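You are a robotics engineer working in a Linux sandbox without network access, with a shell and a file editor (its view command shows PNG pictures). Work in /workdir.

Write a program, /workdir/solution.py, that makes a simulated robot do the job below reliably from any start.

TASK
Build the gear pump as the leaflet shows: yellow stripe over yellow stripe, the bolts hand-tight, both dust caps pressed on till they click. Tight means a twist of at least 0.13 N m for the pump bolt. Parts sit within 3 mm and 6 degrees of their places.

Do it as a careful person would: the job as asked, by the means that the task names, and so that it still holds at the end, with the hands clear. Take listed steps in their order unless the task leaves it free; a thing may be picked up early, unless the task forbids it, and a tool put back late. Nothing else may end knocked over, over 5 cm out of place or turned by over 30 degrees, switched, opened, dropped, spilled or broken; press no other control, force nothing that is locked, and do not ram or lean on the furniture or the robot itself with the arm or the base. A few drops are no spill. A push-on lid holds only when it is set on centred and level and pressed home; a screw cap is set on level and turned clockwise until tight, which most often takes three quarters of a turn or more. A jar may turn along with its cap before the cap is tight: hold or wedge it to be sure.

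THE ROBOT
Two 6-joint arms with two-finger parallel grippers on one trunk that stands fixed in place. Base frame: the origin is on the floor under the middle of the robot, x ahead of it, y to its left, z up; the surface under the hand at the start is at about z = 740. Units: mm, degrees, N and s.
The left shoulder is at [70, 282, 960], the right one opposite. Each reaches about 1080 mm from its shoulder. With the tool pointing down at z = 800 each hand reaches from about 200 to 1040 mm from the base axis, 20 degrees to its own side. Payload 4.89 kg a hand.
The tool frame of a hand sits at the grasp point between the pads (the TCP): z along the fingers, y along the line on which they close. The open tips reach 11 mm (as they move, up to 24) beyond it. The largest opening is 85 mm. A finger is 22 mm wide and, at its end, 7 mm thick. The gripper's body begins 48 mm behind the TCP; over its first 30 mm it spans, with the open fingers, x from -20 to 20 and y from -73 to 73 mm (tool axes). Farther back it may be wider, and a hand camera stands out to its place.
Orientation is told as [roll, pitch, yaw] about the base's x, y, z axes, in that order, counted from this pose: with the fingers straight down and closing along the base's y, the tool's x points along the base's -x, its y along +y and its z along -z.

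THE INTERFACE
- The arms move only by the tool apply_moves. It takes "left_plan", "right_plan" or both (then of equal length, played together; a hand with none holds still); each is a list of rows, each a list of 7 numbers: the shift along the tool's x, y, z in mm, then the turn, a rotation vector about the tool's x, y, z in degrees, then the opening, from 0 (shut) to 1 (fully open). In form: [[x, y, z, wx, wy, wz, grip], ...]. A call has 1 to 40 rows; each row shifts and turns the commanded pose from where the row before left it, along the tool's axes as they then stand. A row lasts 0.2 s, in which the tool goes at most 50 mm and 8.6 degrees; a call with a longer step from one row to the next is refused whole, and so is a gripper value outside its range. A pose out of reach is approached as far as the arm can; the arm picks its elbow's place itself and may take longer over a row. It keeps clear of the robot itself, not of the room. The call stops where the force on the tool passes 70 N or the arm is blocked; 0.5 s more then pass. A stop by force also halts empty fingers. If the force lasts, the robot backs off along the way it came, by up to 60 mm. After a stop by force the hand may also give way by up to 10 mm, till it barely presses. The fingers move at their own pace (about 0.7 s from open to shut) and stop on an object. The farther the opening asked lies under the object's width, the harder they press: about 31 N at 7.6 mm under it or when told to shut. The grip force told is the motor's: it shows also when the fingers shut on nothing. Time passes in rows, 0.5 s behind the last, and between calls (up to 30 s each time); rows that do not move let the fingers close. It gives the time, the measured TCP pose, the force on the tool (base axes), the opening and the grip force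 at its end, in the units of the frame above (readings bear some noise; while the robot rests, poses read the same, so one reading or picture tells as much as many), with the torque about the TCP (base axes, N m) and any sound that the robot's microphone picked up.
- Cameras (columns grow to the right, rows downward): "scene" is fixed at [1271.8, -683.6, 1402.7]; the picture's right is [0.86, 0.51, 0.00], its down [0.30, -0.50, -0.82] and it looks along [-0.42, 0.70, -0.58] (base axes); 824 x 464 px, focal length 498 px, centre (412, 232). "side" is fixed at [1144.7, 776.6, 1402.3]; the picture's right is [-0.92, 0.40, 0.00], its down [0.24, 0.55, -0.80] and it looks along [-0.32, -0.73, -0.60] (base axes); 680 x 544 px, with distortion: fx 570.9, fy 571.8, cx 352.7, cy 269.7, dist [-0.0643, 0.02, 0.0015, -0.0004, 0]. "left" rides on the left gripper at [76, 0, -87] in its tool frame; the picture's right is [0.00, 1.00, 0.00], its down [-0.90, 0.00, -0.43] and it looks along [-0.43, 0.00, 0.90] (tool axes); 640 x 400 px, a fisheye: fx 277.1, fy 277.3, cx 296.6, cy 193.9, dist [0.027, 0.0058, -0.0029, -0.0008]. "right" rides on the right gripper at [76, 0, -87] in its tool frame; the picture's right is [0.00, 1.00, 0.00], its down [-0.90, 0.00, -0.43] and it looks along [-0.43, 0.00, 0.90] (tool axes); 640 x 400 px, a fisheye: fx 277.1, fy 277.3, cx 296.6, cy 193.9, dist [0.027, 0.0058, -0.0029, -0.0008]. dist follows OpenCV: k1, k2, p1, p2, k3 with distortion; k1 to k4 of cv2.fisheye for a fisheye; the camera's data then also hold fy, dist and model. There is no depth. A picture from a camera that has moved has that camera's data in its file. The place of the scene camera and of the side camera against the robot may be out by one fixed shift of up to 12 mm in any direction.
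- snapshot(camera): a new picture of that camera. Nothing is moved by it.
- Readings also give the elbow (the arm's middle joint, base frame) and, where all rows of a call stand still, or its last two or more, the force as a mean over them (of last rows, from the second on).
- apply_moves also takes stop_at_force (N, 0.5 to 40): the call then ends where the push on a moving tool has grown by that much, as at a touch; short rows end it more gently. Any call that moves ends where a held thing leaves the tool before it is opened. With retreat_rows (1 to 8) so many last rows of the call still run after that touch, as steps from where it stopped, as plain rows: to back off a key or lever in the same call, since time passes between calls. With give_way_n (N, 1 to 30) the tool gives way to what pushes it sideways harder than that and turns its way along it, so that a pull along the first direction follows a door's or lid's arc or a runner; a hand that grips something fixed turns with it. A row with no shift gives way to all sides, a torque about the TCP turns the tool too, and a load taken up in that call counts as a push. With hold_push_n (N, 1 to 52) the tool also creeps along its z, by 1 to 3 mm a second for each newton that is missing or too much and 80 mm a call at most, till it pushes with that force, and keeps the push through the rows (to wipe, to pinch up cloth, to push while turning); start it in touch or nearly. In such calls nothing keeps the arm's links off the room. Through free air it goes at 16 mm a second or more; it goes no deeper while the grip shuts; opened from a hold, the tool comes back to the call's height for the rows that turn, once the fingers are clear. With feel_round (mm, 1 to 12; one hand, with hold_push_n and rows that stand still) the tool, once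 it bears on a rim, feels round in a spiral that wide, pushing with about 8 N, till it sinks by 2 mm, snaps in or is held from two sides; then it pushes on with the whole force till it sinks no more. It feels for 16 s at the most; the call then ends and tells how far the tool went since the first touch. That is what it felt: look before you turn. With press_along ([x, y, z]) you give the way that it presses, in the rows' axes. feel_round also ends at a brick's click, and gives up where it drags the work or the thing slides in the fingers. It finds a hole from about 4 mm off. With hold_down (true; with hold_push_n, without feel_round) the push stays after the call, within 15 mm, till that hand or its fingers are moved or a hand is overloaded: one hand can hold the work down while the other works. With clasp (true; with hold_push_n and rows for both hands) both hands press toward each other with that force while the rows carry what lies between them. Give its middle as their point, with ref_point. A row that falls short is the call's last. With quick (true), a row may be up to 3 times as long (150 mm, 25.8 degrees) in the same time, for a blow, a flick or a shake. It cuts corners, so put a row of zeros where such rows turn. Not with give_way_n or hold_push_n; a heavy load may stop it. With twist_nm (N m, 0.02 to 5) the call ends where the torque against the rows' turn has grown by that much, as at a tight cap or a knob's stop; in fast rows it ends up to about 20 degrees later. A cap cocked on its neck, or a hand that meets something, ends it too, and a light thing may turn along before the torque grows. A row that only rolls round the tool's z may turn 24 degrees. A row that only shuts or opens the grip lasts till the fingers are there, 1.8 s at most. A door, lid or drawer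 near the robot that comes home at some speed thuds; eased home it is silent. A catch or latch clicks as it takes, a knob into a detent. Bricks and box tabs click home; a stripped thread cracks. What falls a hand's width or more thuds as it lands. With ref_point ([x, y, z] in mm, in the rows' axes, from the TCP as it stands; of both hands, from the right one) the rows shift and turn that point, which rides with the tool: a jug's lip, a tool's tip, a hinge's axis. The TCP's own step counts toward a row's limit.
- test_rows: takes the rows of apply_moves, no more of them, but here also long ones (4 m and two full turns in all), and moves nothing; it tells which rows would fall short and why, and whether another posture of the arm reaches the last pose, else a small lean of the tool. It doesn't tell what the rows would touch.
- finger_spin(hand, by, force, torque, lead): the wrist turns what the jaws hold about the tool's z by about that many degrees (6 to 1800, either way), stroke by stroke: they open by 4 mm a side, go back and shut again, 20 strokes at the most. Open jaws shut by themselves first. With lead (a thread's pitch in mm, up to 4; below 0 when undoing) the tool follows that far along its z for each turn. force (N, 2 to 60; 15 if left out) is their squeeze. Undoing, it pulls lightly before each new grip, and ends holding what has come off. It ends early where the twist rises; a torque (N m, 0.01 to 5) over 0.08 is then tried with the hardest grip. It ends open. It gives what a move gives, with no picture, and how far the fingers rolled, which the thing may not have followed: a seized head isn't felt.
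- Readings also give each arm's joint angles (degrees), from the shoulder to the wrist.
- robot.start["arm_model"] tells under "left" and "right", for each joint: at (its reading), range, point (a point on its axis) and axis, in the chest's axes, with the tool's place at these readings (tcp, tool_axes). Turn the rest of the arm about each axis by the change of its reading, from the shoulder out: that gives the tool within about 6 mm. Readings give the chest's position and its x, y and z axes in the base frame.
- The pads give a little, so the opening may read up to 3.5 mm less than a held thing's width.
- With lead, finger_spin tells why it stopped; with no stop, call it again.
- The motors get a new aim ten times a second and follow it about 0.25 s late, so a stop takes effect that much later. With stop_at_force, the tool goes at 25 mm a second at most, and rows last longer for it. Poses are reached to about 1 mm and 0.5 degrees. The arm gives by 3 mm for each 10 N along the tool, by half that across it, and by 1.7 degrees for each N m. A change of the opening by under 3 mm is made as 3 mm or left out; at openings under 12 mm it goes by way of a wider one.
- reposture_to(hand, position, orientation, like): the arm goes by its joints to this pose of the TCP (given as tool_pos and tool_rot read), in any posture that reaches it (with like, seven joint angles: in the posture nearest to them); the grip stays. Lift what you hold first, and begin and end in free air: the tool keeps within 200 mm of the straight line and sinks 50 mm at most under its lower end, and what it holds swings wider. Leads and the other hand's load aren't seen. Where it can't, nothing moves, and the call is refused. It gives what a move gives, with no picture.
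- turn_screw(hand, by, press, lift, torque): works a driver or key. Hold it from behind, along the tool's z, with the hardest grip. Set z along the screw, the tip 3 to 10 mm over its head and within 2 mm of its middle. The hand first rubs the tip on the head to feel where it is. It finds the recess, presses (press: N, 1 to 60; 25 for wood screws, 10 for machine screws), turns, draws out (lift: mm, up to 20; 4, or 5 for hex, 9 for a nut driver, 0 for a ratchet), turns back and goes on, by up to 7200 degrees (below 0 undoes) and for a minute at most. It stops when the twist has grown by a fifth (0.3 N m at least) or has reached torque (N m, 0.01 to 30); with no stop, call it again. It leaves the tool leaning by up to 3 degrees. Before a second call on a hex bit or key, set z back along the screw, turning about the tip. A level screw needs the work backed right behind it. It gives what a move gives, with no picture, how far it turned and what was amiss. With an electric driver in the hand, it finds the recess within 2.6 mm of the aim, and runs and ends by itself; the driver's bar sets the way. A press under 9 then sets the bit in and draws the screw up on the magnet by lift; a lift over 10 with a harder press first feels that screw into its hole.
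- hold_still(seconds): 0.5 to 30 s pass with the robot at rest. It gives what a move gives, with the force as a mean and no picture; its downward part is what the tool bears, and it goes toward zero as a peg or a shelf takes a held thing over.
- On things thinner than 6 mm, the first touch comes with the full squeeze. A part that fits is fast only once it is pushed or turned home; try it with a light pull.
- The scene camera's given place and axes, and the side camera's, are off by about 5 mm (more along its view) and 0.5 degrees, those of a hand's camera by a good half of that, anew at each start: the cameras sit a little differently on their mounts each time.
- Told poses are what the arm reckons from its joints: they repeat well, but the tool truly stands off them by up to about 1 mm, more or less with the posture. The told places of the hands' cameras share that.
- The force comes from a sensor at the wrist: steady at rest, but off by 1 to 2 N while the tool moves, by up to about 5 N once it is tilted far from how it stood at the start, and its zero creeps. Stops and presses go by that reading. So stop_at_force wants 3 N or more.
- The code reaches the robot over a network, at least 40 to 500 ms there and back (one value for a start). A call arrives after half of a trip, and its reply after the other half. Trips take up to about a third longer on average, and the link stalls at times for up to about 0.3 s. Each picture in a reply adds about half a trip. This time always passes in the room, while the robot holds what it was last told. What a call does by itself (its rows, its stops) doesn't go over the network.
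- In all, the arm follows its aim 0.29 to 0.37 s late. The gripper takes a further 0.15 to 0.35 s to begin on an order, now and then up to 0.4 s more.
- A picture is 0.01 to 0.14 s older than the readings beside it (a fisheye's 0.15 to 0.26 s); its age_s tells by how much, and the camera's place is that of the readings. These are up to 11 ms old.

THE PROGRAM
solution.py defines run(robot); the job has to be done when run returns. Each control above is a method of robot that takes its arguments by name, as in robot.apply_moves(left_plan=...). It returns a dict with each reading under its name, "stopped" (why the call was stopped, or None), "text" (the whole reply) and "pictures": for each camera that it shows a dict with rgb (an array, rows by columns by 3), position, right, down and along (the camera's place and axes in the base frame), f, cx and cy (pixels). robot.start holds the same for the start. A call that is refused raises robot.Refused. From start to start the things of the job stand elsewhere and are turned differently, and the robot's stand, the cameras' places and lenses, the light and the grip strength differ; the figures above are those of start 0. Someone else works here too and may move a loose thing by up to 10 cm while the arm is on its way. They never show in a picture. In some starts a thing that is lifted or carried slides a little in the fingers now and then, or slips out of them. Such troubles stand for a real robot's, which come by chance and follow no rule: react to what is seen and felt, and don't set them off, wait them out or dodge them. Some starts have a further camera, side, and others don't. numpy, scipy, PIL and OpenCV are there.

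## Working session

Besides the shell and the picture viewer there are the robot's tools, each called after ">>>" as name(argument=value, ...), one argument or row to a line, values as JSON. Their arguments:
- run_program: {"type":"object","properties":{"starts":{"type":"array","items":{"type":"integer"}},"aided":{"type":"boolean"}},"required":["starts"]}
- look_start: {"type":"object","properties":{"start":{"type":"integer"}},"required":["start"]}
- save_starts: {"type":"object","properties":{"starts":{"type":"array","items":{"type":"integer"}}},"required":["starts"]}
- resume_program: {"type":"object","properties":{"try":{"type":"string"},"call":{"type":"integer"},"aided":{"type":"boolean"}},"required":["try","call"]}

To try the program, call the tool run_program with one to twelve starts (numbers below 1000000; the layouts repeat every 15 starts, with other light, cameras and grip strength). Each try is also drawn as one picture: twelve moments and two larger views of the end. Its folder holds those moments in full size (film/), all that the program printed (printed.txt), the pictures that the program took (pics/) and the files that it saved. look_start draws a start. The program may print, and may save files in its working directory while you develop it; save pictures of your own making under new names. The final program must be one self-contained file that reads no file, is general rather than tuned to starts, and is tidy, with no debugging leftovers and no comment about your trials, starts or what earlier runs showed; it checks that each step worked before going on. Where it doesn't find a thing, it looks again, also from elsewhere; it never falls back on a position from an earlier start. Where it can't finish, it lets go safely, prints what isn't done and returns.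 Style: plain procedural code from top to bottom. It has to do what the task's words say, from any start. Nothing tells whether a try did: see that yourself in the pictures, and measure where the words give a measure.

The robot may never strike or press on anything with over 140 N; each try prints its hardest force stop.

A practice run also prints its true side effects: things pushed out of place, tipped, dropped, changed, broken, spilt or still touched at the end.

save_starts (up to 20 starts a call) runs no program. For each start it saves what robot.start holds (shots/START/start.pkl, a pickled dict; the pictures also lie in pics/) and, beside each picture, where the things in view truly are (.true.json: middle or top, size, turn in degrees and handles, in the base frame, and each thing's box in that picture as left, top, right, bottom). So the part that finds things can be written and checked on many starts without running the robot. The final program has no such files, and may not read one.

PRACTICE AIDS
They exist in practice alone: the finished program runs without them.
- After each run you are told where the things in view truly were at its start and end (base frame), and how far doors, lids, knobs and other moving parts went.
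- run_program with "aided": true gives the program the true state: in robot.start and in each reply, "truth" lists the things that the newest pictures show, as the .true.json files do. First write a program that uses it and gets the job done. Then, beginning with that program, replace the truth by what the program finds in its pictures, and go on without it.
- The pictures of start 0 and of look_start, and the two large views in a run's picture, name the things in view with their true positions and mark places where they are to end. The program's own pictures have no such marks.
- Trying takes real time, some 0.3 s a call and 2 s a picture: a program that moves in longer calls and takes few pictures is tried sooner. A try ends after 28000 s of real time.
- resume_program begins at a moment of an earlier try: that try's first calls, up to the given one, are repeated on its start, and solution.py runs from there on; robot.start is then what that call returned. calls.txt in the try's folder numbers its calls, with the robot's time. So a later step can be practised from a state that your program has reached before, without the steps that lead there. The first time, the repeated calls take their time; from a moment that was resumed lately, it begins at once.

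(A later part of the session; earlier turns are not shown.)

>>> run_program(
  starts=[75,76,77,78,79,80,81,82,83,84,85,88],
  aided=true,
)

```text
start 75: the program ran to its end; ended at 1928 s after 763 calls; force stops 0; side effects: none; picture: runs/034_start75/film.png
truly, at the start (base frame, mm): bronze bushing middle [739.0, -76.0, 750.0], turned -115.0 degrees; bronze bushing middle [863.0, -404.0, 750.0], turned 4.0 degrees; bronze bushing middle [977.0, -185.0, 750.0], turned 53.0 degrees; bronze bushing middle [686.0, -258.0, 750.0], turned 57.0 degrees; dowel pin middle [750.0, -181.0, 799.0], turned 90.0 degrees; dowel pin middle [750.0, -141.0, 799.0], turned 90.0 degrees; drive gear middle [740.0, 52.0, 790.0], turned 132.0 degrees; idler gear middle [750.0, -231.0, 813.0], turned 90.0 degrees; wear plate middle [841.0, -288.0, 753.0], turned 89.0 degrees; gear housing middle [950.0, 172.0, 751.0], turned 123.0 degrees; pump cover middle [940.0, 342.0, 761.0], turned 95.0 degrees; blue dust cap middle [628.0, 307.0, 749.0], turned -109.0 degrees; red dust cap middle [758.0, -11.0, 749.0], turned -148.0 degrees; pump bolt middle [680.0, 207.0, 747.0], turned -177.0 degrees; pump bolt middle [852.0, 314.0, 747.0], turned -1.0 degrees; pump bolt middle [971.0, 54.0, 747.0], turned -9.0 degrees
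truly, at the end (base frame, mm): bronze bushing middle [860.0, -15.0, 800.0], turned -85.0 degrees; bronze bushing middle [860.0, 16.0, 800.0], turned 6.0 degrees; bronze bushing middle [860.0, 16.0, 842.0], turned 82.0 degrees; bronze bushing middle [860.0, -15.0, 842.0], turned 140.0 degrees; dowel pin middle [860.0, 46.0, 815.0], turned -94.0 degrees; dowel pin middle [860.0, -46.0, 815.0], turned -90.0 degrees; drive gear middle [860.0, -15.0, 804.0], turned 125.0 degrees; idler gear middle [860.0, 16.0, 823.0], turned 75.0 degrees; wear plate middle [860.0, 0.0, 806.0], turned 90.0 degrees; gear housing middle [860.0, 0.0, 821.0], turned 90.0 degrees; pump cover middle [860.0, 0.0, 854.0], turned 90.0 degrees; blue dust cap middle [845.0, 0.0, 870.0], turned 25.0 degrees; red dust cap middle [875.0, 0.0, 870.0], turned -132.0 degrees; pump bolt middle [879.0, -42.0, 834.0], turned 87.0 degrees; pump bolt middle [879.0, 42.0, 834.0], turned 59.0 degrees; pump bolt middle [841.0, -42.0, 834.0], turned 175.0 degrees
Trouble: the drive gear has left the fingers
Trouble: the arm was stopped on its way
Trouble: the arm was stopped on its way
The pump is built.

start 76: the program ran to its end; ended at 2233 s after 799 calls; force stops 0; side effects: none; picture: runs/034_start76/film.png
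truly, at the start (base frame, mm): bronze bushing middle [714.0, -25.0, 750.0], turned -63.0 degrees; bronze bushing middle [675.0, -264.0, 750.0], turned -144.0 degrees; bronze bushing middle [971.0, -20.0, 750.0], turned 151.0 degrees; bronze bushing middle [669.0, -82.0, 750.0], turned -86.0 degrees; dowel pin middle [750.0, -181.0, 799.0], turned 90.0 degrees; dowel pin middle [750.0, -141.0, 799.0], turned 90.0 degrees; drive gear middle [911.0, -225.0, 790.0], turned -85.0 degrees; idler gear middle [750.0, -231.0, 813.0], turned 90.0 degrees; wear plate middle [838.0, -290.0, 753.0], turned 90.0 degrees; gear housing middle [1087.0, 161.0, 751.0], turned -118.0 degrees; pump cover middle [963.0, 398.0, 761.0], turned 0.0 degrees; blue dust cap middle [702.0, 229.0, 749.0], turned 68.0 degrees; red dust cap middle [678.0, 186.0, 749.0], turned -62.0 degrees; pump bolt middle [794.0, -45.0, 747.0], turned -177.0 degrees; pump bolt middle [995.0, 43.0, 747.0], turned 132.0 degrees; pump bolt middle [647.0, 271.0, 747.0], turned 156.0 degrees
truly, at the end (base frame, mm): bronze bushing middle [860.0, -16.0, 800.0], turned -77.0 degrees; bronze bushing middle [860.0, -16.0, 842.0], turned -16.0 degrees; bronze bushing middle [860.0, 15.0, 800.0], turned -46.0 degrees; bronze bushing middle [860.0, 15.0, 842.0], turned -159.0 degrees; dowel pin middle [860.0, 46.0, 815.0], turned -101.0 degrees; dowel pin middle [860.0, -46.0, 815.0], turned -99.0 degrees; drive gear middle [860.0, -16.0, 804.0], turned -79.0 degrees; idler gear middle [860.0, 15.0, 823.0], turned 65.0 degrees; wear plate middle [860.0, -1.0, 806.0], turned 90.0 degrees; gear housing middle [860.0, 0.0, 821.0], turned 90.0 degrees; pump cover middle [860.0, -1.0, 854.0], turned 90.0 degrees; blue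 dust cap middle [845.0, -1.0, 870.0], turned 60.0 degrees; red dust cap middle [875.0, -1.0, 870.0], turned 110.0 degrees; pump bolt middle [879.0, -42.0, 834.0], turned 57.0 degrees; pump bolt middle [841.0, 42.0, 834.0], turned -179.0 degrees; pump bolt middle [841.0, -42.0, 834.0], turned -105.0 degrees
Trouble: the arm was stopped on its way
Trouble: the arm was stopped on its way
The pump is built.

start 77: the program ran to its end; ended at 1842 s after 673 calls; force stops 0; side effects: none; picture: runs/034_start77/film.png
truly, at the start (base frame, mm): bronze bushing middle [662.0, -75.0, 750.0], turned 160.0 degrees; bronze bushing middle [952.0, -58.0, 750.0], turned -50.0 degrees; bronze bushing middle [653.0, 231.0, 750.0], turned -148.0 degrees; bronze bushing middle [848.0, 49.0, 750.0], turned -133.0 degrees; dowel pin middle [950.0, 81.0, 799.0], turned -90.0 degrees; dowel pin middle [950.0, 41.0, 799.0], turned -90.0 degrees; drive gear middle [710.0, 338.0, 790.0], turned 172.0 degrees; idler gear middle [950.0, 131.0, 813.0], turned -90.0 degrees; wear plate middle [863.0, 196.0, 753.0], turned -89.0 degrees; gear housing middle [684.0, -244.0, 751.0], turned 122.0 degrees; pump cover middle [1009.0, -453.0, 761.0], turned 117.0 degrees; blue dust cap middle [859.0, -333.0, 749.0], turned -137.0 degrees; red dust cap middle [797.0, -326.0, 749.0], turned 92.0 degrees; pump bolt middle [871.0, -1.0, 747.0], turned 91.0 degrees; pump bolt middle [821.0, -260.0, 747.0], turned -94.0 degrees; pump bolt middle [791.0, -418.0, 747.0], turned 174.0 degrees
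truly, at the end (base frame, mm): bronze bushing middle [840.0, -116.0, 800.0], turned -157.0 degrees; bronze bushing middle [840.0, -116.0, 842.0], turned -13.0 degrees; bronze bushing middle [840.0, -85.0, 800.0], turned -80.0 degrees; bronze bushing middle [840.0, -85.0, 842.0], turned -147.0 degrees; dowel pin middle [840.0, -146.0, 815.0], turned -62.0 degrees; dowel pin middle [840.0, -54.0, 815.0], turned -62.0 degrees; drive gear middle [840.0, -84.0, 804.0], turned -173.0 degrees; idler gear middle [840.0, -116.0, 823.0], turned -100.0 degrees; wear plate middle [840.0, -100.0, 806.0], turned -90.0 degrees; gear housing middle [840.0, -100.0, 821.0], turned 90.0 degrees; pump cover middle [840.0, -101.0, 854.0], turned -90.0 degrees; blue dust cap middle [855.0, -101.0, 870.0], turned -144.0 degrees; red dust cap middle [825.0, -101.0, 870.0], turned 107.0 degrees; pump bolt middle [859.0, -142.0, 834.0], turned 29.0 degrees; pump bolt middle [821.0, -142.0, 834.0], turned -178.0 degrees; pump bolt middle [821.0, -58.0, 834.0], turned 116.0 degrees
Trouble: the fingers missed the bushing
The pump is built.

start 78: the program ran to its end; ended at 1814 s after 698 calls; force stops 0; side effects: none; picture: runs/034_start78/film.png
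truly, at the start (base frame, mm): bronze bushing middle [852.0, -271.0, 750.0], turned 69.0 degrees; bronze bushing middle [1103.0, -200.0, 750.0], turned 123.0 degrees; bronze bushing middle [804.0, -29.0, 750.0], turned -103.0 degrees; bronze bushing middle [676.0, -105.0, 750.0], turned 165.0 degrees; dowel pin middle [750.0, -81.0, 799.0], turned 90.0 degrees; dowel pin middle [750.0, -41.0, 799.0], turned 90.0 degrees; drive gear middle [896.0, -51.0, 790.0], turned 72.0 degrees; idler gear middle [750.0, -131.0, 813.0], turned 90.0 degrees; wear plate middle [838.0, -186.0, 753.0], turned 96.0 degrees; gear housing middle [1035.0, 166.0, 751.0], turned 63.0 degrees; pump cover middle [970.0, 506.0, 761.0], turned -46.0 degrees; blue dust cap middle [836.0, 273.0, 749.0], turned 51.0 degrees; red dust cap middle [720.0, 290.0, 749.0], turned 103.0 degrees; pump bolt middle [750.0, 123.0, 747.0], turned -165.0 degrees; pump bolt middle [769.0, 208.0, 747.0], turned 71.0 degrees; pump bolt middle [724.0, 30.0, 747.0], turned -93.0 degrees
truly, at the end (base frame, mm): bronze bushing middle [860.0, 84.0, 842.0], turned 51.0 degrees; bronze bushing middle [860.0, 85.0, 800.0], turned -141.0 degrees; bronze bushing middle [860.0, 115.0, 842.0], turned 162.0 degrees; bronze bushing middle [860.0, 115.0, 800.0], turned 61.0 degrees; dowel pin middle [860.0, 146.0, 815.0], turned 86.0 degrees; dowel pin middle [860.0, 54.0, 815.0], turned 88.0 degrees; drive gear middle [860.0, 84.0, 804.0], turned 57.0 degrees; idler gear middle [860.0, 115.0, 823.0], turned 100.0 degrees; wear plate middle [860.0, 100.0, 806.0], turned 90.0 degrees; gear housing middle [860.0, 99.0, 821.0], turned 90.0 degrees; pump cover middle [860.0, 100.0, 854.0], turned 91.0 degrees; blue dust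 cap middle [845.0, 100.0, 870.0], turned 51.0 degrees; red dust cap middle [875.0, 100.0, 870.0], turned 141.0 degrees; pump bolt middle [879.0, 142.0, 834.0], turned 91.0 degrees; pump bolt middle [841.0, 58.0, 834.0], turned -119.0 degrees; pump bolt middle [841.0, 142.0, 834.0], turned 65.0 degrees
The pump is built.

start 79: the program ran to its end; ended at 2031 s after 701 calls; force stops 0; side effects: none; picture: runs/034_start79/film.png
truly, at the start (base frame, mm): bronze bushing middle [907.0, 105.0, 750.0], turned -91.0 degrees; bronze bushing middle [1033.0, 229.0, 750.0], turned 85.0 degrees; bronze bushing middle [940.0, 360.0, 750.0], turned 32.0 degrees; bronze bushing middle [780.0, 269.0, 750.0], turned -116.0 degrees; dowel pin middle [950.0, 181.0, 799.0], turned -90.0 degrees; dowel pin middle [950.0, 141.0, 799.0], turned -90.0 degrees; drive gear middle [818.0, 156.0, 790.0], turned 70.0 degrees; idler gear middle [950.0, 231.0, 813.0], turned -90.0 degrees; wear plate middle [865.0, 295.0, 753.0], turned -85.0 degrees; gear housing middle [739.0, -197.0, 751.0], turned -31.0 degrees; pump cover middle [1062.0, -323.0, 761.0], turned -90.0 degrees; blue dust cap middle [775.0, -290.0, 749.0], turned -84.0 degrees; red dust cap middle [751.0, -46.0, 749.0], turned 179.0 degrees; pump bolt middle [838.0, -154.0, 747.0], turned 24.0 degrees; pump bolt middle [988.0, 32.0, 747.0], turned 12.0 degrees; pump bolt middle [792.0, -388.0, 747.0], turned -98.0 degrees
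truly, at the end (base frame, mm): bronze bushing middle [839.0, 16.0, 842.0], turned -44.0 degrees; bronze bushing middle [840.0, -16.0, 842.0], turned -14.0 degrees; bronze bushing middle [840.0, -15.0, 800.0], turned -11.0 degrees; bronze bushing middle [840.0, 15.0, 800.0], turned -61.0 degrees; dowel pin middle [840.0, -46.0, 815.0], turned -99.0 degrees; dowel pin middle [840.0, 46.0, 815.0], turned -97.0 degrees; drive gear middle [839.0, 15.0, 804.0], turned 113.0 degrees; idler gear middle [840.0, -16.0, 823.0], turned -129.0 degrees; wear plate middle [840.0, 0.0, 806.0], turned -90.0 degrees; gear housing middle [840.0, 0.0, 821.0], turned -90.0 degrees; pump cover middle [840.0, 0.0, 854.0], turned -90.0 degrees; blue dust cap middle [855.0, 0.0, 870.0], turned -91.0 degrees; red dust cap middle [825.0, 0.0, 870.0], turned -174.0 degrees; pump bolt middle [821.0, 42.0, 834.0], turned 121.0 degrees; pump bolt middle [859.0, 42.0, 834.0], turned 156.0 degrees; pump bolt middle [859.0, -42.0, 834.0], turned -84.0 degrees
Trouble: the arm was stopped on its way
The pump is built.

start 80: the program ran to its end; ended at 2005 s after 722 calls; force stops 0; side effects: none; picture: runs/034_start80/film.png
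truly, at the start (base frame, mm): bronze bushing middle [707.0, 182.0, 750.0], turned -150.0 degrees; bronze bushing middle [719.0, 229.0, 750.0], turned 76.0 degrees; bronze bushing middle [1045.0, 178.0, 750.0], turned 108.0 degrees; bronze bushing middle [888.0, 295.0, 750.0], turned 32.0 degrees; dowel pin middle [950.0, 281.0, 799.0], turned -90.0 degrees; dowel pin middle [950.0, 241.0, 799.0], turned -90.0 degrees; drive gear middle [762.0, 292.0, 790.0], turned -165.0 degrees; idler gear middle [950.0, 331.0, 813.0], turned -90.0 degrees; wear plate middle [862.0, 390.0, 753.0], turned -90.0 degrees; gear housing middle [827.0, -92.0, 751.0], turned 36.0 degrees; pump cover middle [1119.0, -302.0, 761.0], turned -157.0 degrees; blue dust cap middle [664.0, -93.0, 749.0], turned -21.0 degrees; red dust cap middle [848.0, -196.0, 749.0], turned -21.0 degrees; pump bolt middle [841.0, 196.0, 752.0], turned 142.0 degrees; pump bolt middle [924.0, 164.0, 747.0], turned 49.0 degrees; pump bolt middle [706.0, -5.0, 748.0], turned 59.0 degrees
truly, at the end (base frame, mm): bronze bushing middle [840.0, 85.0, 800.0], turned -121.0 degrees; bronze bushing middle [840.0, 116.0, 842.0], turned 106.0 degrees; bronze bushing middle [840.0, 116.0, 800.0], turned 78.0 degrees; bronze bushing middle [840.0, 86.0, 842.0], turned -57.0 degrees; dowel pin middle [840.0, 54.0, 815.0], turned -99.0 degrees; dowel pin middle [840.0, 146.0, 815.0], turned -106.0 degrees; drive gear middle [840.0, 116.0, 804.0], turned -152.0 degrees; idler gear middle [840.0, 85.0, 823.0], turned -118.0 degrees; wear plate middle [840.0, 101.0, 806.0], turned -90.0 degrees; gear housing middle [840.0, 100.0, 821.0], turned -90.0 degrees; pump cover middle [840.0, 101.0, 854.0], turned -90.0 degrees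; blue dust cap middle [855.0, 101.0, 870.0], turned 16.0 degrees; red dust cap middle [825.0, 101.0, 870.0], turned -149.0 degrees; pump bolt middle [821.0, 58.0, 834.0], turned -145.0 degrees; pump bolt middle [859.0, 142.0, 834.0], turned 33.0 degrees; pump bolt middle [859.0, 58.0, 834.0], turned 127.0 degrees
Trouble: the fingers missed the bushing
The pump is built.

start 81: the program ran to its end; ended at 2039 s after 706 calls; force stops 0; side effects: none; picture: runs/034_start81/film.png
truly, at the start (base frame, mm): bronze bushing middle [611.0, -270.0, 750.0], turned 121.0 degrees; bronze bushing middle [935.0, -238.0, 750.0], turned -169.0 degrees; bronze bushing middle [686.0, -256.0, 750.0], turned -173.0 degrees; bronze bushing middle [742.0, -68.0, 750.0], turned -171.0 degrees; dowel pin middle [750.0, -181.0, 799.0], turned 90.0 degrees; dowel pin middle [750.0, -141.0, 799.0], turned 90.0 degrees; drive gear middle [698.0, -149.0, 790.0], turned 71.0 degrees; idler gear middle [750.0, -231.0, 813.0], turned 90.0 degrees; wear plate middle [838.0, -290.0, 753.0], turned 90.0 degrees; gear housing middle [1053.0, -93.0, 751.0], turned -27.0 degrees; pump cover middle [865.0, 383.0, 761.0], turned 80.0 degrees; blue dust cap middle [732.0, -24.0, 749.0], turned 123.0 degrees; red dust cap middle [716.0, 240.0, 749.0], turned -109.0 degrees; pump bolt middle [940.0, 97.0, 747.0], turned -156.0 degrees; pump bolt middle [686.0, 50.0, 747.0], turned 169.0 degrees; pump bolt middle [1025.0, 252.0, 747.0], turned 53.0 degrees
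truly, at the end (base frame, mm): bronze bushing middle [860.0, -15.0, 800.0], turned 67.0 degrees; bronze bushing middle [860.0, -15.0, 842.0], turned -153.0 degrees; bronze bushing middle [860.0, 16.0, 800.0], turned -84.0 degrees; bronze bushing middle [860.0, 16.0, 842.0], turned -104.0 degrees; dowel pin middle [860.0, -46.0, 815.0], turned 90.0 degrees; dowel pin middle [860.0, 46.0, 815.0], turned -18.0 degrees; drive gear middle [860.0, -15.0, 804.0], turned 21.0 degrees; idler gear middle [860.0, 16.0, 823.0], turned 68.0 degrees; wear plate middle [860.0, 0.0, 806.0], turned 90.0 degrees; gear housing middle [860.0, 0.0, 821.0], turned 90.0 degrees; pump cover middle [860.0, 1.0, 854.0], turned 90.0 degrees; blue dust cap middle [845.0, 1.0, 870.0], turned 93.0 degrees; red dust cap middle [875.0, 1.0, 870.0], turned 28.0 degrees; pump bolt middle [841.0, -42.0, 834.0], turned -149.0 degrees; pump bolt middle [879.0, -42.0, 834.0], turned -91.0 degrees; pump bolt middle [841.0, 42.0, 834.0], turned 161.0 degrees
Trouble: the arm was stopped on its way
The pump is built.

start 82: the program ran to its end; ended at 1952 s after 642 calls; force stops 0; side effects: none; picture: runs/034_start82/film.png
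truly, at the start (base frame, mm): bronze bushing middle [658.0, -216.0, 750.0], turned -32.0 degrees; bronze bushing middle [752.0, -165.0, 750.0], turned -18.0 degrees; bronze bushing middle [691.0, -162.0, 750.0], turned 4.0 degrees; bronze bushing middle [863.0, -234.0, 750.0], turned 175.0 degrees; dowel pin middle [750.0, -281.0, 799.0], turned 90.0 degrees; dowel pin middle [750.0, -241.0, 799.0], turned 90.0 degrees; drive gear middle [917.0, -184.0, 790.0], turned 29.0 degrees; idler gear middle [750.0, -331.0, 813.0], turned 90.0 degrees; wear plate middle [838.0, -389.0, 753.0], turned 86.0 degrees; gear housing middle [981.0, 1.0, 751.0], turned 139.0 degrees; pump cover middle [903.0, 193.0, 761.0], turned -59.0 degrees; blue dust cap middle [925.0, 100.0, 749.0], turned -111.0 degrees; red dust cap middle [688.0, 150.0, 749.0], turned -18.0 degrees; pump bolt middle [938.0, -268.0, 747.0], turned -5.0 degrees; pump bolt middle [782.0, -60.0, 747.0], turned 124.0 degrees; pump bolt middle [689.0, -66.0, 747.0], turned 57.0 degrees
truly, at the end (base frame, mm): bronze bushing middle [860.0, -85.0, 842.0], turned -122.0 degrees; bronze bushing middle [860.0, -84.0, 800.0], turned -165.0 degrees; bronze bushing middle [860.0, -115.0, 800.0], turned -49.0 degrees; bronze bushing middle [860.0, -115.0, 842.0], turned 174.0 degrees; dowel pin middle [860.0, -54.0, 815.0], turned -91.0 degrees; dowel pin middle [860.0, -146.0, 815.0], turned -90.0 degrees; drive gear middle [860.0, -115.0, 804.0], turned 54.0 degrees; idler gear middle [860.0, -85.0, 823.0], turned 75.0 degrees; wear plate middle [860.0, -99.0, 806.0], turned 90.0 degrees; gear housing middle [860.0, -99.0, 821.0], turned 90.0 degrees; pump cover middle [860.0, -100.0, 854.0], turned 89.0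 degrees; blue dust cap middle [845.0, -100.0, 870.0], turned -14.0 degrees; red dust cap middle [875.0, -101.0, 870.0], turned -18.0 degrees; pump bolt middle [841.0, -142.0, 834.0], turned -82.0 degrees; pump bolt middle [879.0, -58.0, 834.0], turned 177.0 degrees; pump bolt middle [879.0, -142.0, 834.0], turned -75.0 degrees
The pump is built.

start 83: the program ran to its end; ended at 2451 s after 830 calls; force stops 0; side effects: none; picture: runs/034_start83/film.png
truly, at the start (base frame, mm): bronze bushing middle [791.0, -153.0, 750.0], turned 46.0 degrees; bronze bushing middle [689.0, -204.0, 750.0], turned -35.0 degrees; bronze bushing middle [1005.0, -158.0, 750.0], turned -70.0 degrees; bronze bushing middle [604.0, -339.0, 750.0], turned -23.0 degrees; dowel pin middle [750.0, -281.0, 799.0], turned 90.0 degrees; dowel pin middle [750.0, -241.0, 799.0], turned 90.0 degrees; drive gear middle [894.0, -250.0, 790.0], turned -96.0 degrees; idler gear middle [750.0, -331.0, 813.0], turned 90.0 degrees; wear plate middle [838.0, -390.0, 753.0], turned 90.0 degrees; gear housing middle [1008.0, -71.0, 751.0], turned 153.0 degrees; pump cover middle [806.0, 303.0, 761.0], turned 132.0 degrees; blue dust cap middle [879.0, 49.0, 749.0], turned 152.0 degrees; red dust cap middle [719.0, 215.0, 749.0], turned -154.0 degrees; pump bolt middle [768.0, -102.0, 747.0], turned -95.0 degrees; pump bolt middle [876.0, 104.0, 747.0], turned 60.0 degrees; pump bolt middle [705.0, 30.0, 747.0], turned 152.0 degrees
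truly, at the end (base frame, mm): bronze bushing middle [860.0, -115.0, 842.0], turned 136.0 degrees; bronze bushing middle [860.0, -84.0, 800.0], turned -170.0 degrees; bronze bushing middle [861.0, -84.0, 842.0], turned -10.0 degrees; bronze bushing middle [860.0, -115.0, 800.0], turned -6.0 degrees; dowel pin middle [860.0, -54.0, 815.0], turned -89.0 degrees; dowel pin middle [860.0, -146.0, 815.0], turned 90.0 degrees; drive gear middle [860.0, -115.0, 804.0], turned -98.0 degrees; idler gear middle [860.0, -84.0, 823.0], turned 81.0 degrees; wear plate middle [860.0, -100.0, 806.0], turned 90.0 degrees; gear housing middle [860.0, -99.0, 821.0], turned 90.0 degrees; pump cover middle [860.0, -99.0, 854.0], turned 90.0 degrees; blue dust cap middle [845.0, -99.0, 870.0], turned -175.0 degrees; red dust cap middle [875.0, -99.0, 870.0], turned -116.0 degrees; pump bolt middle [879.0, -58.0, 834.0], turned 178.0 degrees; pump bolt middle [841.0, -58.0, 834.0], turned 112.0 degrees; pump bolt middle [879.0, -142.0, 834.0], turned -85.0 degrees
Trouble: the arm was stopped on its way
Trouble: the blue cap does not go in
The pump is built.

start 84: the program ran to its end; ended at 1740 s after 644 calls; force stops 0; side effects: none; picture: runs/034_start84/film.png
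truly, at the start (base frame, mm): bronze bushing middle [844.0, -91.0, 750.0], turned -172.0 degrees; bronze bushing middle [983.0, -18.0, 750.0], turned 48.0 degrees; bronze bushing middle [599.0, -189.0, 750.0], turned -130.0 degrees; bronze bushing middle [908.0, -103.0, 750.0], turned 59.0 degrees; dowel pin middle [750.0, -131.0, 799.0], turned 90.0 degrees; dowel pin middle [750.0, -91.0, 799.0], turned 90.0 degrees; drive gear middle [851.0, -337.0, 790.0], turned 85.0 degrees; idler gear middle [750.0, -181.0, 813.0], turned 90.0 degrees; wear plate middle [836.0, -232.0, 753.0], turned 94.0 degrees; gear housing middle [986.0, 205.0, 751.0], turned 129.0 degrees; pump cover middle [868.0, 247.0, 761.0], turned -80.0 degrees; blue dust cap middle [699.0, 167.0, 749.0], turned 44.0 degrees; red dust cap middle [707.0, 255.0, 749.0], turned 23.0 degrees; pump bolt middle [878.0, 350.0, 747.0], turned 96.0 degrees; pump bolt middle [681.0, 354.0, 747.0], turned 122.0 degrees; pump bolt middle [994.0, 418.0, 747.0], turned 51.0 degrees
truly, at the end (base frame, mm): bronze bushing middle [860.0, 65.0, 800.0], turned 165.0 degrees; bronze bushing middle [860.0, 65.0, 842.0], turned 77.0 degrees; bronze bushing middle [860.0, 35.0, 800.0], turned 54.0 degrees; bronze bushing middle [860.0, 35.0, 842.0], turned 68.0 degrees; dowel pin middle [860.0, 96.0, 815.0], turned 92.0 degrees; dowel pin middle [860.0, 4.0, 815.0], turned 114.0 degrees; drive gear middle [860.0, 34.0, 804.0], turned 94.0 degrees; idler gear middle [860.0, 65.0, 823.0], turned 101.0 degrees; wear plate middle [860.0, 51.0, 806.0], turned 90.0 degrees; gear housing middle [860.0, 50.0, 821.0], turned 90.0 degrees; pump cover middle [860.0, 51.0, 854.0], turned 89.0 degrees; blue dust cap middle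 [845.0, 51.0, 870.0], turned -2.0 degrees; red dust cap middle [875.0, 50.0, 870.0], turned -112.0 degrees; pump bolt middle [879.0, 92.0, 834.0], turned 56.0 degrees; pump bolt middle [841.0, 8.0, 834.0], turned -166.0 degrees; pump bolt middle [879.0, 8.0, 834.0], turned 119.0 degrees
The pump is built.

start 85: the program ran to its end; ended at 1764 s after 658 calls; force stops 0; side effects: none; picture: runs/034_start85/film.png
truly, at the start (base frame, mm): bronze bushing middle [587.0, 274.0, 750.0], turned -6.0 degrees; bronze bushing middle [964.0, 185.0, 750.0], turned 91.0 degrees; bronze bushing middle [844.0, 269.0, 750.0], turned 71.0 degrees; bronze bushing middle [646.0, 171.0, 750.0], turned 153.0 degrees; dowel pin middle [950.0, 281.0, 799.0], turned -90.0 degrees; dowel pin middle [950.0, 241.0, 799.0], turned -90.0 degrees; drive gear middle [744.0, 237.0, 790.0], turned -23.0 degrees; idler gear middle [950.0, 331.0, 813.0], turned -90.0 degrees; wear plate middle [862.0, 390.0, 753.0], turned -90.0 degrees; gear housing middle [651.0, -37.0, 751.0], turned 53.0 degrees; pump cover middle [775.0, -218.0, 761.0], turned -36.0 degrees; blue dust cap middle [982.0, 82.0, 749.0], turned -76.0 degrees; red dust cap middle [802.0, -108.0, 749.0], turned 0.0 degrees; pump bolt middle [1015.0, -122.0, 747.0], turned 96.0 degrees; pump bolt middle [1017.0, -361.0, 747.0], turned -73.0 degrees; pump bolt middle [894.0, -244.0, 747.0], turned 40.0 degrees
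truly, at the end (base frame, mm): bronze bushing middle [840.0, 84.0, 800.0], turned 51.0 degrees; bronze bushing middle [839.0, 85.0, 842.0], turned -51.0 degrees; bronze bushing middle [840.0, 115.0, 842.0], turned 77.0 degrees; bronze bushing middle [840.0, 115.0, 800.0], turned 141.0 degrees; dowel pin middle [840.0, 54.0, 815.0], turned -106.0 degrees; dowel pin middle [840.0, 146.0, 815.0], turned -106.0 degrees; drive gear middle [840.0, 115.0, 804.0], turned -1.0 degrees; idler gear middle [840.0, 84.0, 823.0], turned -121.0 degrees; wear plate middle [840.0, 100.0, 806.0], turned -90.0 degrees; gear housing middle [840.0, 100.0, 821.0], turned 90.0 degrees; pump cover middle [840.0, 100.0, 854.0], turned -91.0 degrees; blue dust cap middle [855.0, 100.0, 870.0], turned 12.0 degrees; red dust cap middle [825.0, 101.0, 870.0], turned 112.0 degrees; pump bolt middle [859.0, 142.0, 834.0], turned 30.0 degrees; pump bolt middle [859.0, 58.0, 834.0], turned -115.0 degrees; pump bolt middle [821.0, 142.0, 834.0], turned 88.0 degrees
The pump is built.

start 88: the program ran to its end; ended at 1764 s after 657 calls; force stops 0; side effects: none; picture: runs/034_start88/film.png
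truly, at the start (base frame, mm): bronze bushing middle [774.0, 321.0, 750.0], turned -161.0 degrees; bronze bushing middle [810.0, 244.0, 750.0], turned -59.0 degrees; bronze bushing middle [753.0, 212.0, 750.0], turned 160.0 degrees; bronze bushing middle [706.0, 128.0, 750.0], turned -166.0 degrees; dowel pin middle [950.0, 281.0, 799.0], turned -90.0 degrees; dowel pin middle [950.0, 241.0, 799.0], turned -90.0 degrees; drive gear middle [626.0, 166.0, 790.0], turned 102.0 degrees; idler gear middle [950.0, 331.0, 813.0], turned -90.0 degrees; wear plate middle [864.0, 398.0, 753.0], turned -93.0 degrees; gear housing middle [663.0, 5.0, 751.0], turned 95.0 degrees; pump cover middle [1025.0, -333.0, 761.0], turned -94.0 degrees; blue dust cap middle [735.0, 1.0, 749.0], turned 97.0 degrees; red dust cap middle [759.0, -364.0, 749.0], turned -133.0 degrees; pump bolt middle [822.0, -127.0, 747.0], turned -55.0 degrees; pump bolt middle [829.0, -50.0, 747.0], turned -97.0 degrees; pump bolt middle [864.0, -381.0, 747.0], turned -77.0 degrees
truly, at the end (base frame, mm): bronze bushing middle [840.0, 85.0, 800.0], turned -125.0 degrees; bronze bushing middle [840.0, 86.0, 842.0], turned -29.0 degrees; bronze bushing middle [840.0, 116.0, 842.0], turned -108.0 degrees; bronze bushing middle [840.0, 115.0, 800.0], turned 176.0 degrees; dowel pin middle [840.0, 54.0, 815.0], turned -90.0 degrees; dowel pin middle [840.0, 146.0, 815.0], turned -121.0 degrees; drive gear middle [840.0, 116.0, 804.0], turned 137.0 degrees; idler gear middle [840.0, 85.0, 823.0], turned -121.0 degrees; wear plate middle [840.0, 100.0, 806.0], turned -90.0 degrees; gear housing middle [840.0, 100.0, 821.0], turned -90.0 degrees; pump cover middle [839.0, 101.0, 854.0], turned -90.0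 degrees; blue dust cap middle [854.0, 101.0, 870.0], turned 127.0 degrees; red dust cap middle [824.0, 101.0, 870.0], turned 107.0 degrees; pump bolt middle [859.0, 58.0, 834.0], turned -88.0 degrees; pump bolt middle [859.0, 142.0, 834.0], turned 31.0 degrees; pump bolt middle [821.0, 58.0, 834.0], turned 174.0 degrees
The pump is built.
```

```bash
cd /workdir; for s in 75 76 77 79 80 81 83; do echo "== $s"; grep -n "TROUBLE\|!!" runs/034_start$s/log.txt | grep -v "heard: snap\|twist at the wrist" | cut -c1-210; done; grep -h END runs/034_*/log.txt
```

```text
== 75
130: 257    490    !! apply_moves stopped: stopped in row 2 (right hand): the held thing left the tool; the commanded pose is now the measured one heard: None [862.3, -25.2, 877.2]
133: 260    499   TROUBLE the drive gear has left the fingers @ place_part>move_part>fit>work_in
333: 602   1604    !! apply_moves stopped: stopped in row 2 (right hand): it sank and bears again, or is held from two sides; the commanded pose is now the measured one heard: None 
338: 609   1620    !! apply_moves stopped: stopped in row 2 (right hand): it sank and bears again, or is held from two sides; the commanded pose is now the measured one heard: None 
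349: 626   1654    !! apply_moves stopped: stopped in row 2 (right hand): it sank and bears again, or is held from two sides; the commanded pose is now the measured one heard: None 
354: 633   1668    !! apply_moves stopped: stopped in row 2 (right hand): it sank and bears again, or is held from two sides; the commanded pose is now the measured one heard: None 
365: 650   1700    !! apply_moves stopped: stopped in row 2 (right hand): it sank and bears again, or is held from two sides; the commanded pose is now the measured one heard: None 
370: 657   1715    !! apply_moves stopped: stopped in row 2 (right hand): it sank and bears again, or is held from two sides; the commanded pose is now the measured one heard: None 
391: 686   1777    !! apply_moves stopped: stopped in row 5 (left hand): the held thing left the tool; the commanded pose is now the measured one heard: None [636.0, 285.2, 786.1]
392: 686   1779   TROUBLE the arm was stopped on its way @ place_part>move_part>fit>travel
417: 718   1831    !! apply_moves stopped: stopped in row 8 (left hand): the held thing left the tool; the commanded pose is now the measured one heard: None [654.9, 233.2, 798.7]
418: 718   1834   TROUBLE the arm was stopped on its way @ place_part>move_part>fit>travel
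446: 756   1902    !! apply_moves stopped: stopped in row 2 (left hand): it sank and bears again, or is held from two sides; the commanded pose is now the measured one heard: None 
== 76
127: 233    539    !! apply_moves stopped: stopped in row 2 (right hand): it sank and bears again, or is held from two sides; the commanded pose is now the measured one heard: None 
157: 278    640    !! apply_moves stopped: stopped in row 2 (right hand): it sank and bears again, or is held from two sides; the commanded pose is now the measured one heard: None 
259: 435   1003    !! apply_moves stopped: stopped in row 9 (right hand): the held thing left the tool; the commanded pose is now the measured one heard: None [670.8, -126.9, 805.2]
260: 435   1006   TROUBLE the arm was stopped on its way @ place_part>move_part>fit>travel
285: 467   1070    !! apply_moves stopped: stopped in row 10 (right hand): the held thing left the tool; the commanded pose is now the measured one heard: None [755.0, -57.3, 798.6]
286: 467   1073   TROUBLE the arm was stopped on its way @ place_part>move_part>fit>travel
436: 708   1912    !! {'the right forearm leant on something, up to 4 N': ''}
437: 709   1915    !! {'the right forearm leant on something, up to 6 N': ''}
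487: 792   2206    !! apply_moves stopped: stopped in row 2 (left hand): it sank and bears again, or is held from two sides; the commanded pose is now the measured one heard: None 
== 77
57: 141    275    !! apply_moves stopped: stopped in row 2 (left hand): it sank and bears again, or is held from two sides; the commanded pose is now the measured one heard: None 
183: 348    734   TROUBLE the fingers missed the bushing @ place_part>move_part>fit>pick
== 79
44: 123    253    !! apply_moves stopped: stopped in row 2 (left hand): it sank and bears again, or is held from two sides; the commanded pose is now the measured one heard: None 
58: 140    292    !! apply_moves stopped: stopped in row 7 (left hand): the held thing left the tool; the commanded pose is now the measured one heard: None [860.6, 312.8, 810.2]
59: 140    295   TROUBLE the arm was stopped on its way @ place_part>move_part>fit>travel
116: 213    439    !! apply_moves stopped: stopped in row 2 (left hand): it sank and bears again, or is held from two sides; the commanded pose is now the measured one heard: None 
== 80
109: 209    461   TROUBLE the fingers missed the bushing @ place_part>move_part>fit>pick
138: 250    532    !! apply_moves stopped: stopped in row 2 (left hand): it sank and bears again, or is held from two sides; the commanded pose is now the measured one heard: None 
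== 81
76: 167    377    !! apply_moves stopped: stopped in row 23 (right hand): the held thing left the tool; the commanded pose is now the measured one heard: None [830.9, -6.6, 858.7]
77: 167    383   TROUBLE the arm was stopped on its way @ place_part>move_part>fit>travel
398: 674   1954    !! apply_moves stopped: stopped in row 2 (left hand): it sank and bears again, or is held from two sides; the commanded pose is now the measured one heard: None 
== 83
77: 166    416    !! apply_moves stopped: stopped in row 2 (right hand): it sank and bears again, or is held from two sides; the commanded pose is now the measured one heard: None 
91: 183    455    !! apply_moves stopped: stopped in row 10 (right hand): the held thing left the tool; the commanded pose is now the measured one heard: None [767.9, -117.2, 806.0]
92: 183    459   TROUBLE the arm was stopped on its way @ place_part>move_part>fit>travel
118: 221    536    !! apply_moves stopped: stopped in row 2 (right hand): it sank and bears again, or is held from two sides; the commanded pose is now the measured one heard: None 
223: 389    946    !! apply_moves stopped: stopped in row 2 (right hand): it sank and bears again, or is held from two sides; the commanded pose is now the measured one heard: None 
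297: 512   1354    !! apply_moves stopped: stopped in row 2 (left hand): it sank and bears again, or is held from two sides; the commanded pose is now the measured one heard: None 
421: 712   2160    !! apply_moves stopped: stopped in row 2 (left hand): it sank and bears again, or is held from two sides; the commanded pose is now the measured one heard: None 
426: 719   2177    !! apply_moves stopped: stopped in row 2 (left hand): it sank and bears again, or is held from two sides; the commanded pose is now the measured one heard: None 
437: 736   2217    !! apply_moves stopped: stopped in row 2 (left hand): it sank and bears again, or is held from two sides; the commanded pose is now the measured one heard: None 
442: 743   2234    !! apply_moves stopped: stopped in row 2 (left hand): it sank and bears again, or is held from two sides; the commanded pose is now the measured one heard: None 
453: 760   2274    !! apply_moves stopped: stopped in row 2 (left hand): it sank and bears again, or is held from two sides; the commanded pose is now the measured one heard: None 
458: 767   2291    !! apply_moves stopped: stopped in row 2 (left hand): it sank and bears again, or is held from two sides; the commanded pose is now the measured one heard: None 
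466: 778   2322   TROUBLE the blue cap does not go in @ place_part>move_part>fit
495: 822   2414    !! apply_moves stopped: stopped in row 2 (left hand): it sank and bears again, or is held from two sides; the commanded pose is now the measured one heard: None 
 763   1928 END 0 left; pics 136 cpu 112
 799   2233 END 0 left; pics 153 cpu 173
 673   1842 END 0 left; pics 121 cpu 105
 698   1814 END 0 left; pics 130 cpu 128
 701   2031 END 0 left; pics 131 cpu 104
 722   2004 END 0 left; pics 140 cpu 121
 706   2039 END 0 left; pics 132 cpu 146
 642   1952 END 0 left; pics 113 cpu 106
 830   2451 END 0 left; pics 145 cpu 152
 644   1739 END 0 left; pics 116 cpu 101
 658   1764 END 0 left; pics 119 cpu 92
 657   1764 END 0 left; pics 115 cpu 116
```

```bash
cd /workdir && grep -v "  guess" runs/034_start75/log.txt | sed -n '/^ 575\|^ 57[0-9]\|^ 58[0-9]/,$p' | awk '$1>=585 && $1<=680' | cut -c1-230 | sed -E "s/\{'t'.*'stopped': '/{/" | head -60
```

```text
 587   1582    close in 55.0 upright [757.01 -11.41 749.  ] moved 0.5 0.0 true [758. -11. 749.]
 590   1586    close in 22 upright [757.35 -11.54 749.  ] moved 0.7 0.0 true [758. -11. 749.]
 592   1590    gripped 17.7 [1.2 0.5 0. ]
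 594   1592    fit gripped [-0.16  0.06 -0.12] share 0.79
 594   1592    slip [-0.54  0.01  0.81] [0.02 0.2  0.24]
 598   1599    in hand [-0.04 -0.01 -0.01 -0.01  0.03] 0.65 wide [-2.76  0.2  -0.71 -0.24  0.09] 0.95 width 17.7
 598   1599    true in hand: world [0.11 0.12 0.  ] tool [-0.01 -0.16 -0.  ] tilt 0 
 601   1604    felt left 3.8 force [-0.4 -0.1  1. ] moment [-0.07  0.09 -0.04] off [0.09 0.76] stopped in row 13 (right hand): the force on the tool changed by as much as was asked; the commanded pose now lies on the row's line, a
 602   1604    !! apply_moves stopped: stopped in row 2 (right hand): it sank and bears again, or is held from two sides; the commanded pose is now the measured one heard: None 
 602   1611    feel_round [0.29 1.16 6.7 ] {'stopped': 'stopped in row 2 (right hand): it sank and bears again, or is held from two sides; the commanded pose is now the measured one', 't': 1610.7, 'the right tool went since the fi
 605   1614    felt left 4.1 force [ 0.4 -0.3  0.7] moment [-0.08  0.2  -0.08] off [0.29 0.46] stopped in row 5 (right hand): the force on the tool changed by as much as was asked; the commanded pose now lies on the row's line, as
 606   1618    circle [0.39 0.36 7.  ] [-0.3 -0.6 -0.2]
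 608   1620    felt left 4.0 force [ 0.5 -0.2  0.1] moment [-0.06  0.07 -0.04] off [0.14 0.46] stopped in row 4 (right hand): the force on the tool changed by as much as was asked; the commanded pose now lies on the row's line, as
 609   1620    !! apply_moves stopped: stopped in row 2 (right hand): it sank and bears again, or is held from two sides; the commanded pose is now the measured one heard: None 
 609   1626    feel_round [-0.46  1.16  6.8 ] {'stopped': 'stopped in row 2 (right hand): it sank and bears again, or is held from two sides; the commanded pose is now the measured one', 't': 1626.1, 'the right tool went since the
 612   1630    felt left 3.6 force [-0.4 -0.8  0.8] moment [-0.05  0.06 -0.02] off [0.44 0.36] stopped in row 7 (right hand): the force on the tool changed by as much as was asked; the commanded pose now lies on the row's line, as
 613   1633    circle [0.14 0.46 6.6 ] [1.1 0.6 0.1]
 615   1636    felt left 3.6 force [0.3 0.2 1. ] moment [-0.13  0.14 -0.1 ] off [0.16 0.26] stopped in row 4 (right hand): the force on the tool changed by as much as was asked; the commanded pose now lies on the row's line, as fa
 616   1639    circle [0.36 0.16 6.6 ] [0.  0.4 0. ]
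 618   1642    felt left 3.6 force [-0.5  0.   0.3] moment [-0.16  0.03 -0.06] off [0.16 0.19] stopped in row 4 (right hand): the force on the tool changed by as much as was asked; the commanded pose now lies on the row's line, as
 619   1645    circle [0.46 0.19 6.6 ] [-0.3  0.1  0.4]
 622   1649    in hand [-0.02  0.02  0.01 -0.    0.08] 0.91 wide [-1.77  0.49 -0.19 -0.15  0.12] 1.00 width 17.7
 622   1649    true in hand: world [ 0.47 -0.6  -3.37] tool [-1.36  0.09  3.17] tilt 0 SLID
 625   1654    felt left 3.6 force [0.3 0.  1.5] moment [-0.09  0.15 -0.07] off [-0.19  0.54] stopped in row 13 (right hand): the force on the tool changed by as much as was asked; the commanded pose now lies on the row's line, as
 626   1654    !! apply_moves stopped: stopped in row 2 (right hand): it sank and bears again, or is held from two sides; the commanded pose is now the measured one heard: None 
 626   1659    feel_round [0.71 1.34 6.52] {'stopped': 'stopped in row 2 (right hand): it sank and bears again, or is held from two sides; the commanded pose is now the measured one', 't': 1658.6, 'the right tool went since the fi
 629   1662    felt left 3.5 force [ 0.5 -0.9  1.4] moment [-0.01  0.2  -0.07] off [0.31 0.34] stopped in row 6 (right hand): the force on the tool changed by as much as was asked; the commanded pose now lies on the row's line, as
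 630   1666    circle [0.51 0.54 6.52] [0.2 0.1 0.8]
 632   1668    felt left 3.5 force [0.4 0.7 0.8] moment [-0.07  0.2  -0.11] off [0.38 0.32] stopped in row 5 (right hand): the force on the tool changed by as much as was asked; the commanded pose now lies on the row's line, as fa
 633   1668    !! apply_moves stopped: stopped in row 2 (right hand): it sank and bears again, or is held from two sides; the commanded pose is now the measured one heard: None 
 633   1673    feel_round [0.88 0.92 6.52] {'stopped': 'stopped in row 2 (right hand): it sank and bears again, or is held from two sides; the commanded pose is now the measured one', 't': 1672.6, 'the right tool went since the fi
 636   1676    felt left 3.6 force [0.6 0.3 1.1] moment [-0.15  0.17 -0.13] off [-0.02  0.42] stopped in row 6 (right hand): the force on the tool changed by as much as was asked; the commanded pose now lies on the row's line, as 
 637   1680    circle [-0.12  0.22  6.62] [1.8 0.8 0.1]
 639   1682    felt left 3.5 force [0.7 0.3 0.4] moment [-0.13  0.14 -0.12] off [-0.22 -0.01] stopped in row 4 (right hand): the force on the tool changed by as much as was asked; the commanded pose now lies on the row's line, as 
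 640   1685    circle [-0.22 -0.01  6.52] [0.5 0.2 0.9]
 642   1688    felt left 3.5 force [0.  0.3 0.9] moment [-0.12  0.11 -0.1 ] off [-0.11 -0.14] stopped in row 4 (right hand): the force on the tool changed by as much as was asked; the commanded pose now lies on the row's line, as 
 643   1691    circle [-0.31 -0.04  6.62] [1.7 1.  0.2]
 646   1695    in hand [-0.03  0.02  0.01 -0.01 -0.06] 0.95 wide [-1.64  0.43 -0.2  -0.16  0.01] 0.95 width 17.7
 646   1695    true in hand: world [-0.11 -0.14 -2.76] tool [-1.59  0.18  2.25] tilt 0 SLID
 649   1700    felt left 3.6 force [0.  0.7 1.6] moment [-0.05  0.16 -0.09] off [0.33 0.32] stopped in row 13 (right hand): the force on the tool changed by as much as was asked; the commanded pose now lies on the row's line, as f
 650   1700    !! apply_moves stopped: stopped in row 2 (right hand): it sank and bears again, or is held from two sides; the commanded pose is now the measured one heard: None 
 650   1706    feel_round [-0.57  0.12  6.26] {'stopped': 'stopped in row 2 (right hand): it sank and bears again, or is held from two sides; the commanded pose is now the measured one', 't': 1705.8, 'the right tool went since the
 653   1710    felt left 3.7 force [0.5 0.1 1. ] moment [-0.03  0.15 -0.08] off [0.23 0.32] stopped in row 6 (right hand): the force on the tool changed by as much as was asked; the commanded pose now lies on the row's line, as fa
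 654   1713    circle [0.13 0.22 6.66] [ 2.9  2.  -0.1]
 656   1715    felt left 3.7 force [ 0.3  0.4 -0.1] moment [-0.13  0.15 -0.11] off [-0.35  0.09] stopped in row 4 (right hand): the force on the tool changed by as much as was asked; the commanded pose now lies on the row's line, 
 657   1715    !! apply_moves stopped: stopped in row 2 (right hand): it sank and bears again, or is held from two sides; the commanded pose is now the measured one heard: None 
 657   1721    feel_round [-0.65 -0.21  6.56] {'stopped': 'stopped in row 2 (right hand): it sank and bears again, or is held from two sides; the commanded pose is now the measured one', 't': 1720.9, 'the right tool went since the
 660   1725    felt left 3.6 force [0.4 0.4 0.9] moment [-0.07  0.18 -0.11] off [-0.35  0.19] stopped in row 7 (right hand): the force on the tool changed by as much as was asked; the commanded pose now lies on the row's line, as 
 661   1728    circle [0.15 0.19 6.66] [ 0.2  0.1 -0.6]
 663   1730    felt left 3.6 force [ 0.2  0.  -0.6] moment [-0.12  0.08 -0.07] off [0.21 0.27] stopped in row 4 (right hand): the force on the tool changed by as much as was asked; the commanded pose now lies on the row's line, as
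 664   1734    circle [-0.29  0.07  6.46] [ 1.9  0.7 -0.2]
 666   1736    felt left 3.5 force [0.4 0.1 0.4] moment [-0.05  0.1  -0.03] off [-0.6   0.06] stopped in row 4 (right hand): the force on the tool changed by as much as was asked; the commanded pose now lies on the row's line, as 
 670   1748    touch right over -0.3
 671   1748    !! apply_moves stopped: stopped in row 14 (right hand): the force on the tool changed by as much as was asked; the commanded pose now lies on the row's line, as far along as the tool got heard: snap 
 671   1751    pressed 25 -1.6099345497065087 [0.5 0.3 2.7] snap
 672   1753 STEP 16 blue cap cpu 93
 672   1753   plan blue cap [627.82 306.97 749.  ] upright fit left tilt 44 cost 3.2  [844.85  -0.3  861.73]
 677   1766    close in 55.0 upright [627.93 306.85 749.  ] moved 0.2 0.0 true [628. 307. 749.]
 680   1770    close in 22 upright [628.03 307.24 749.  ] moved 0.3 0.0 true [628. 307. 749.]
```

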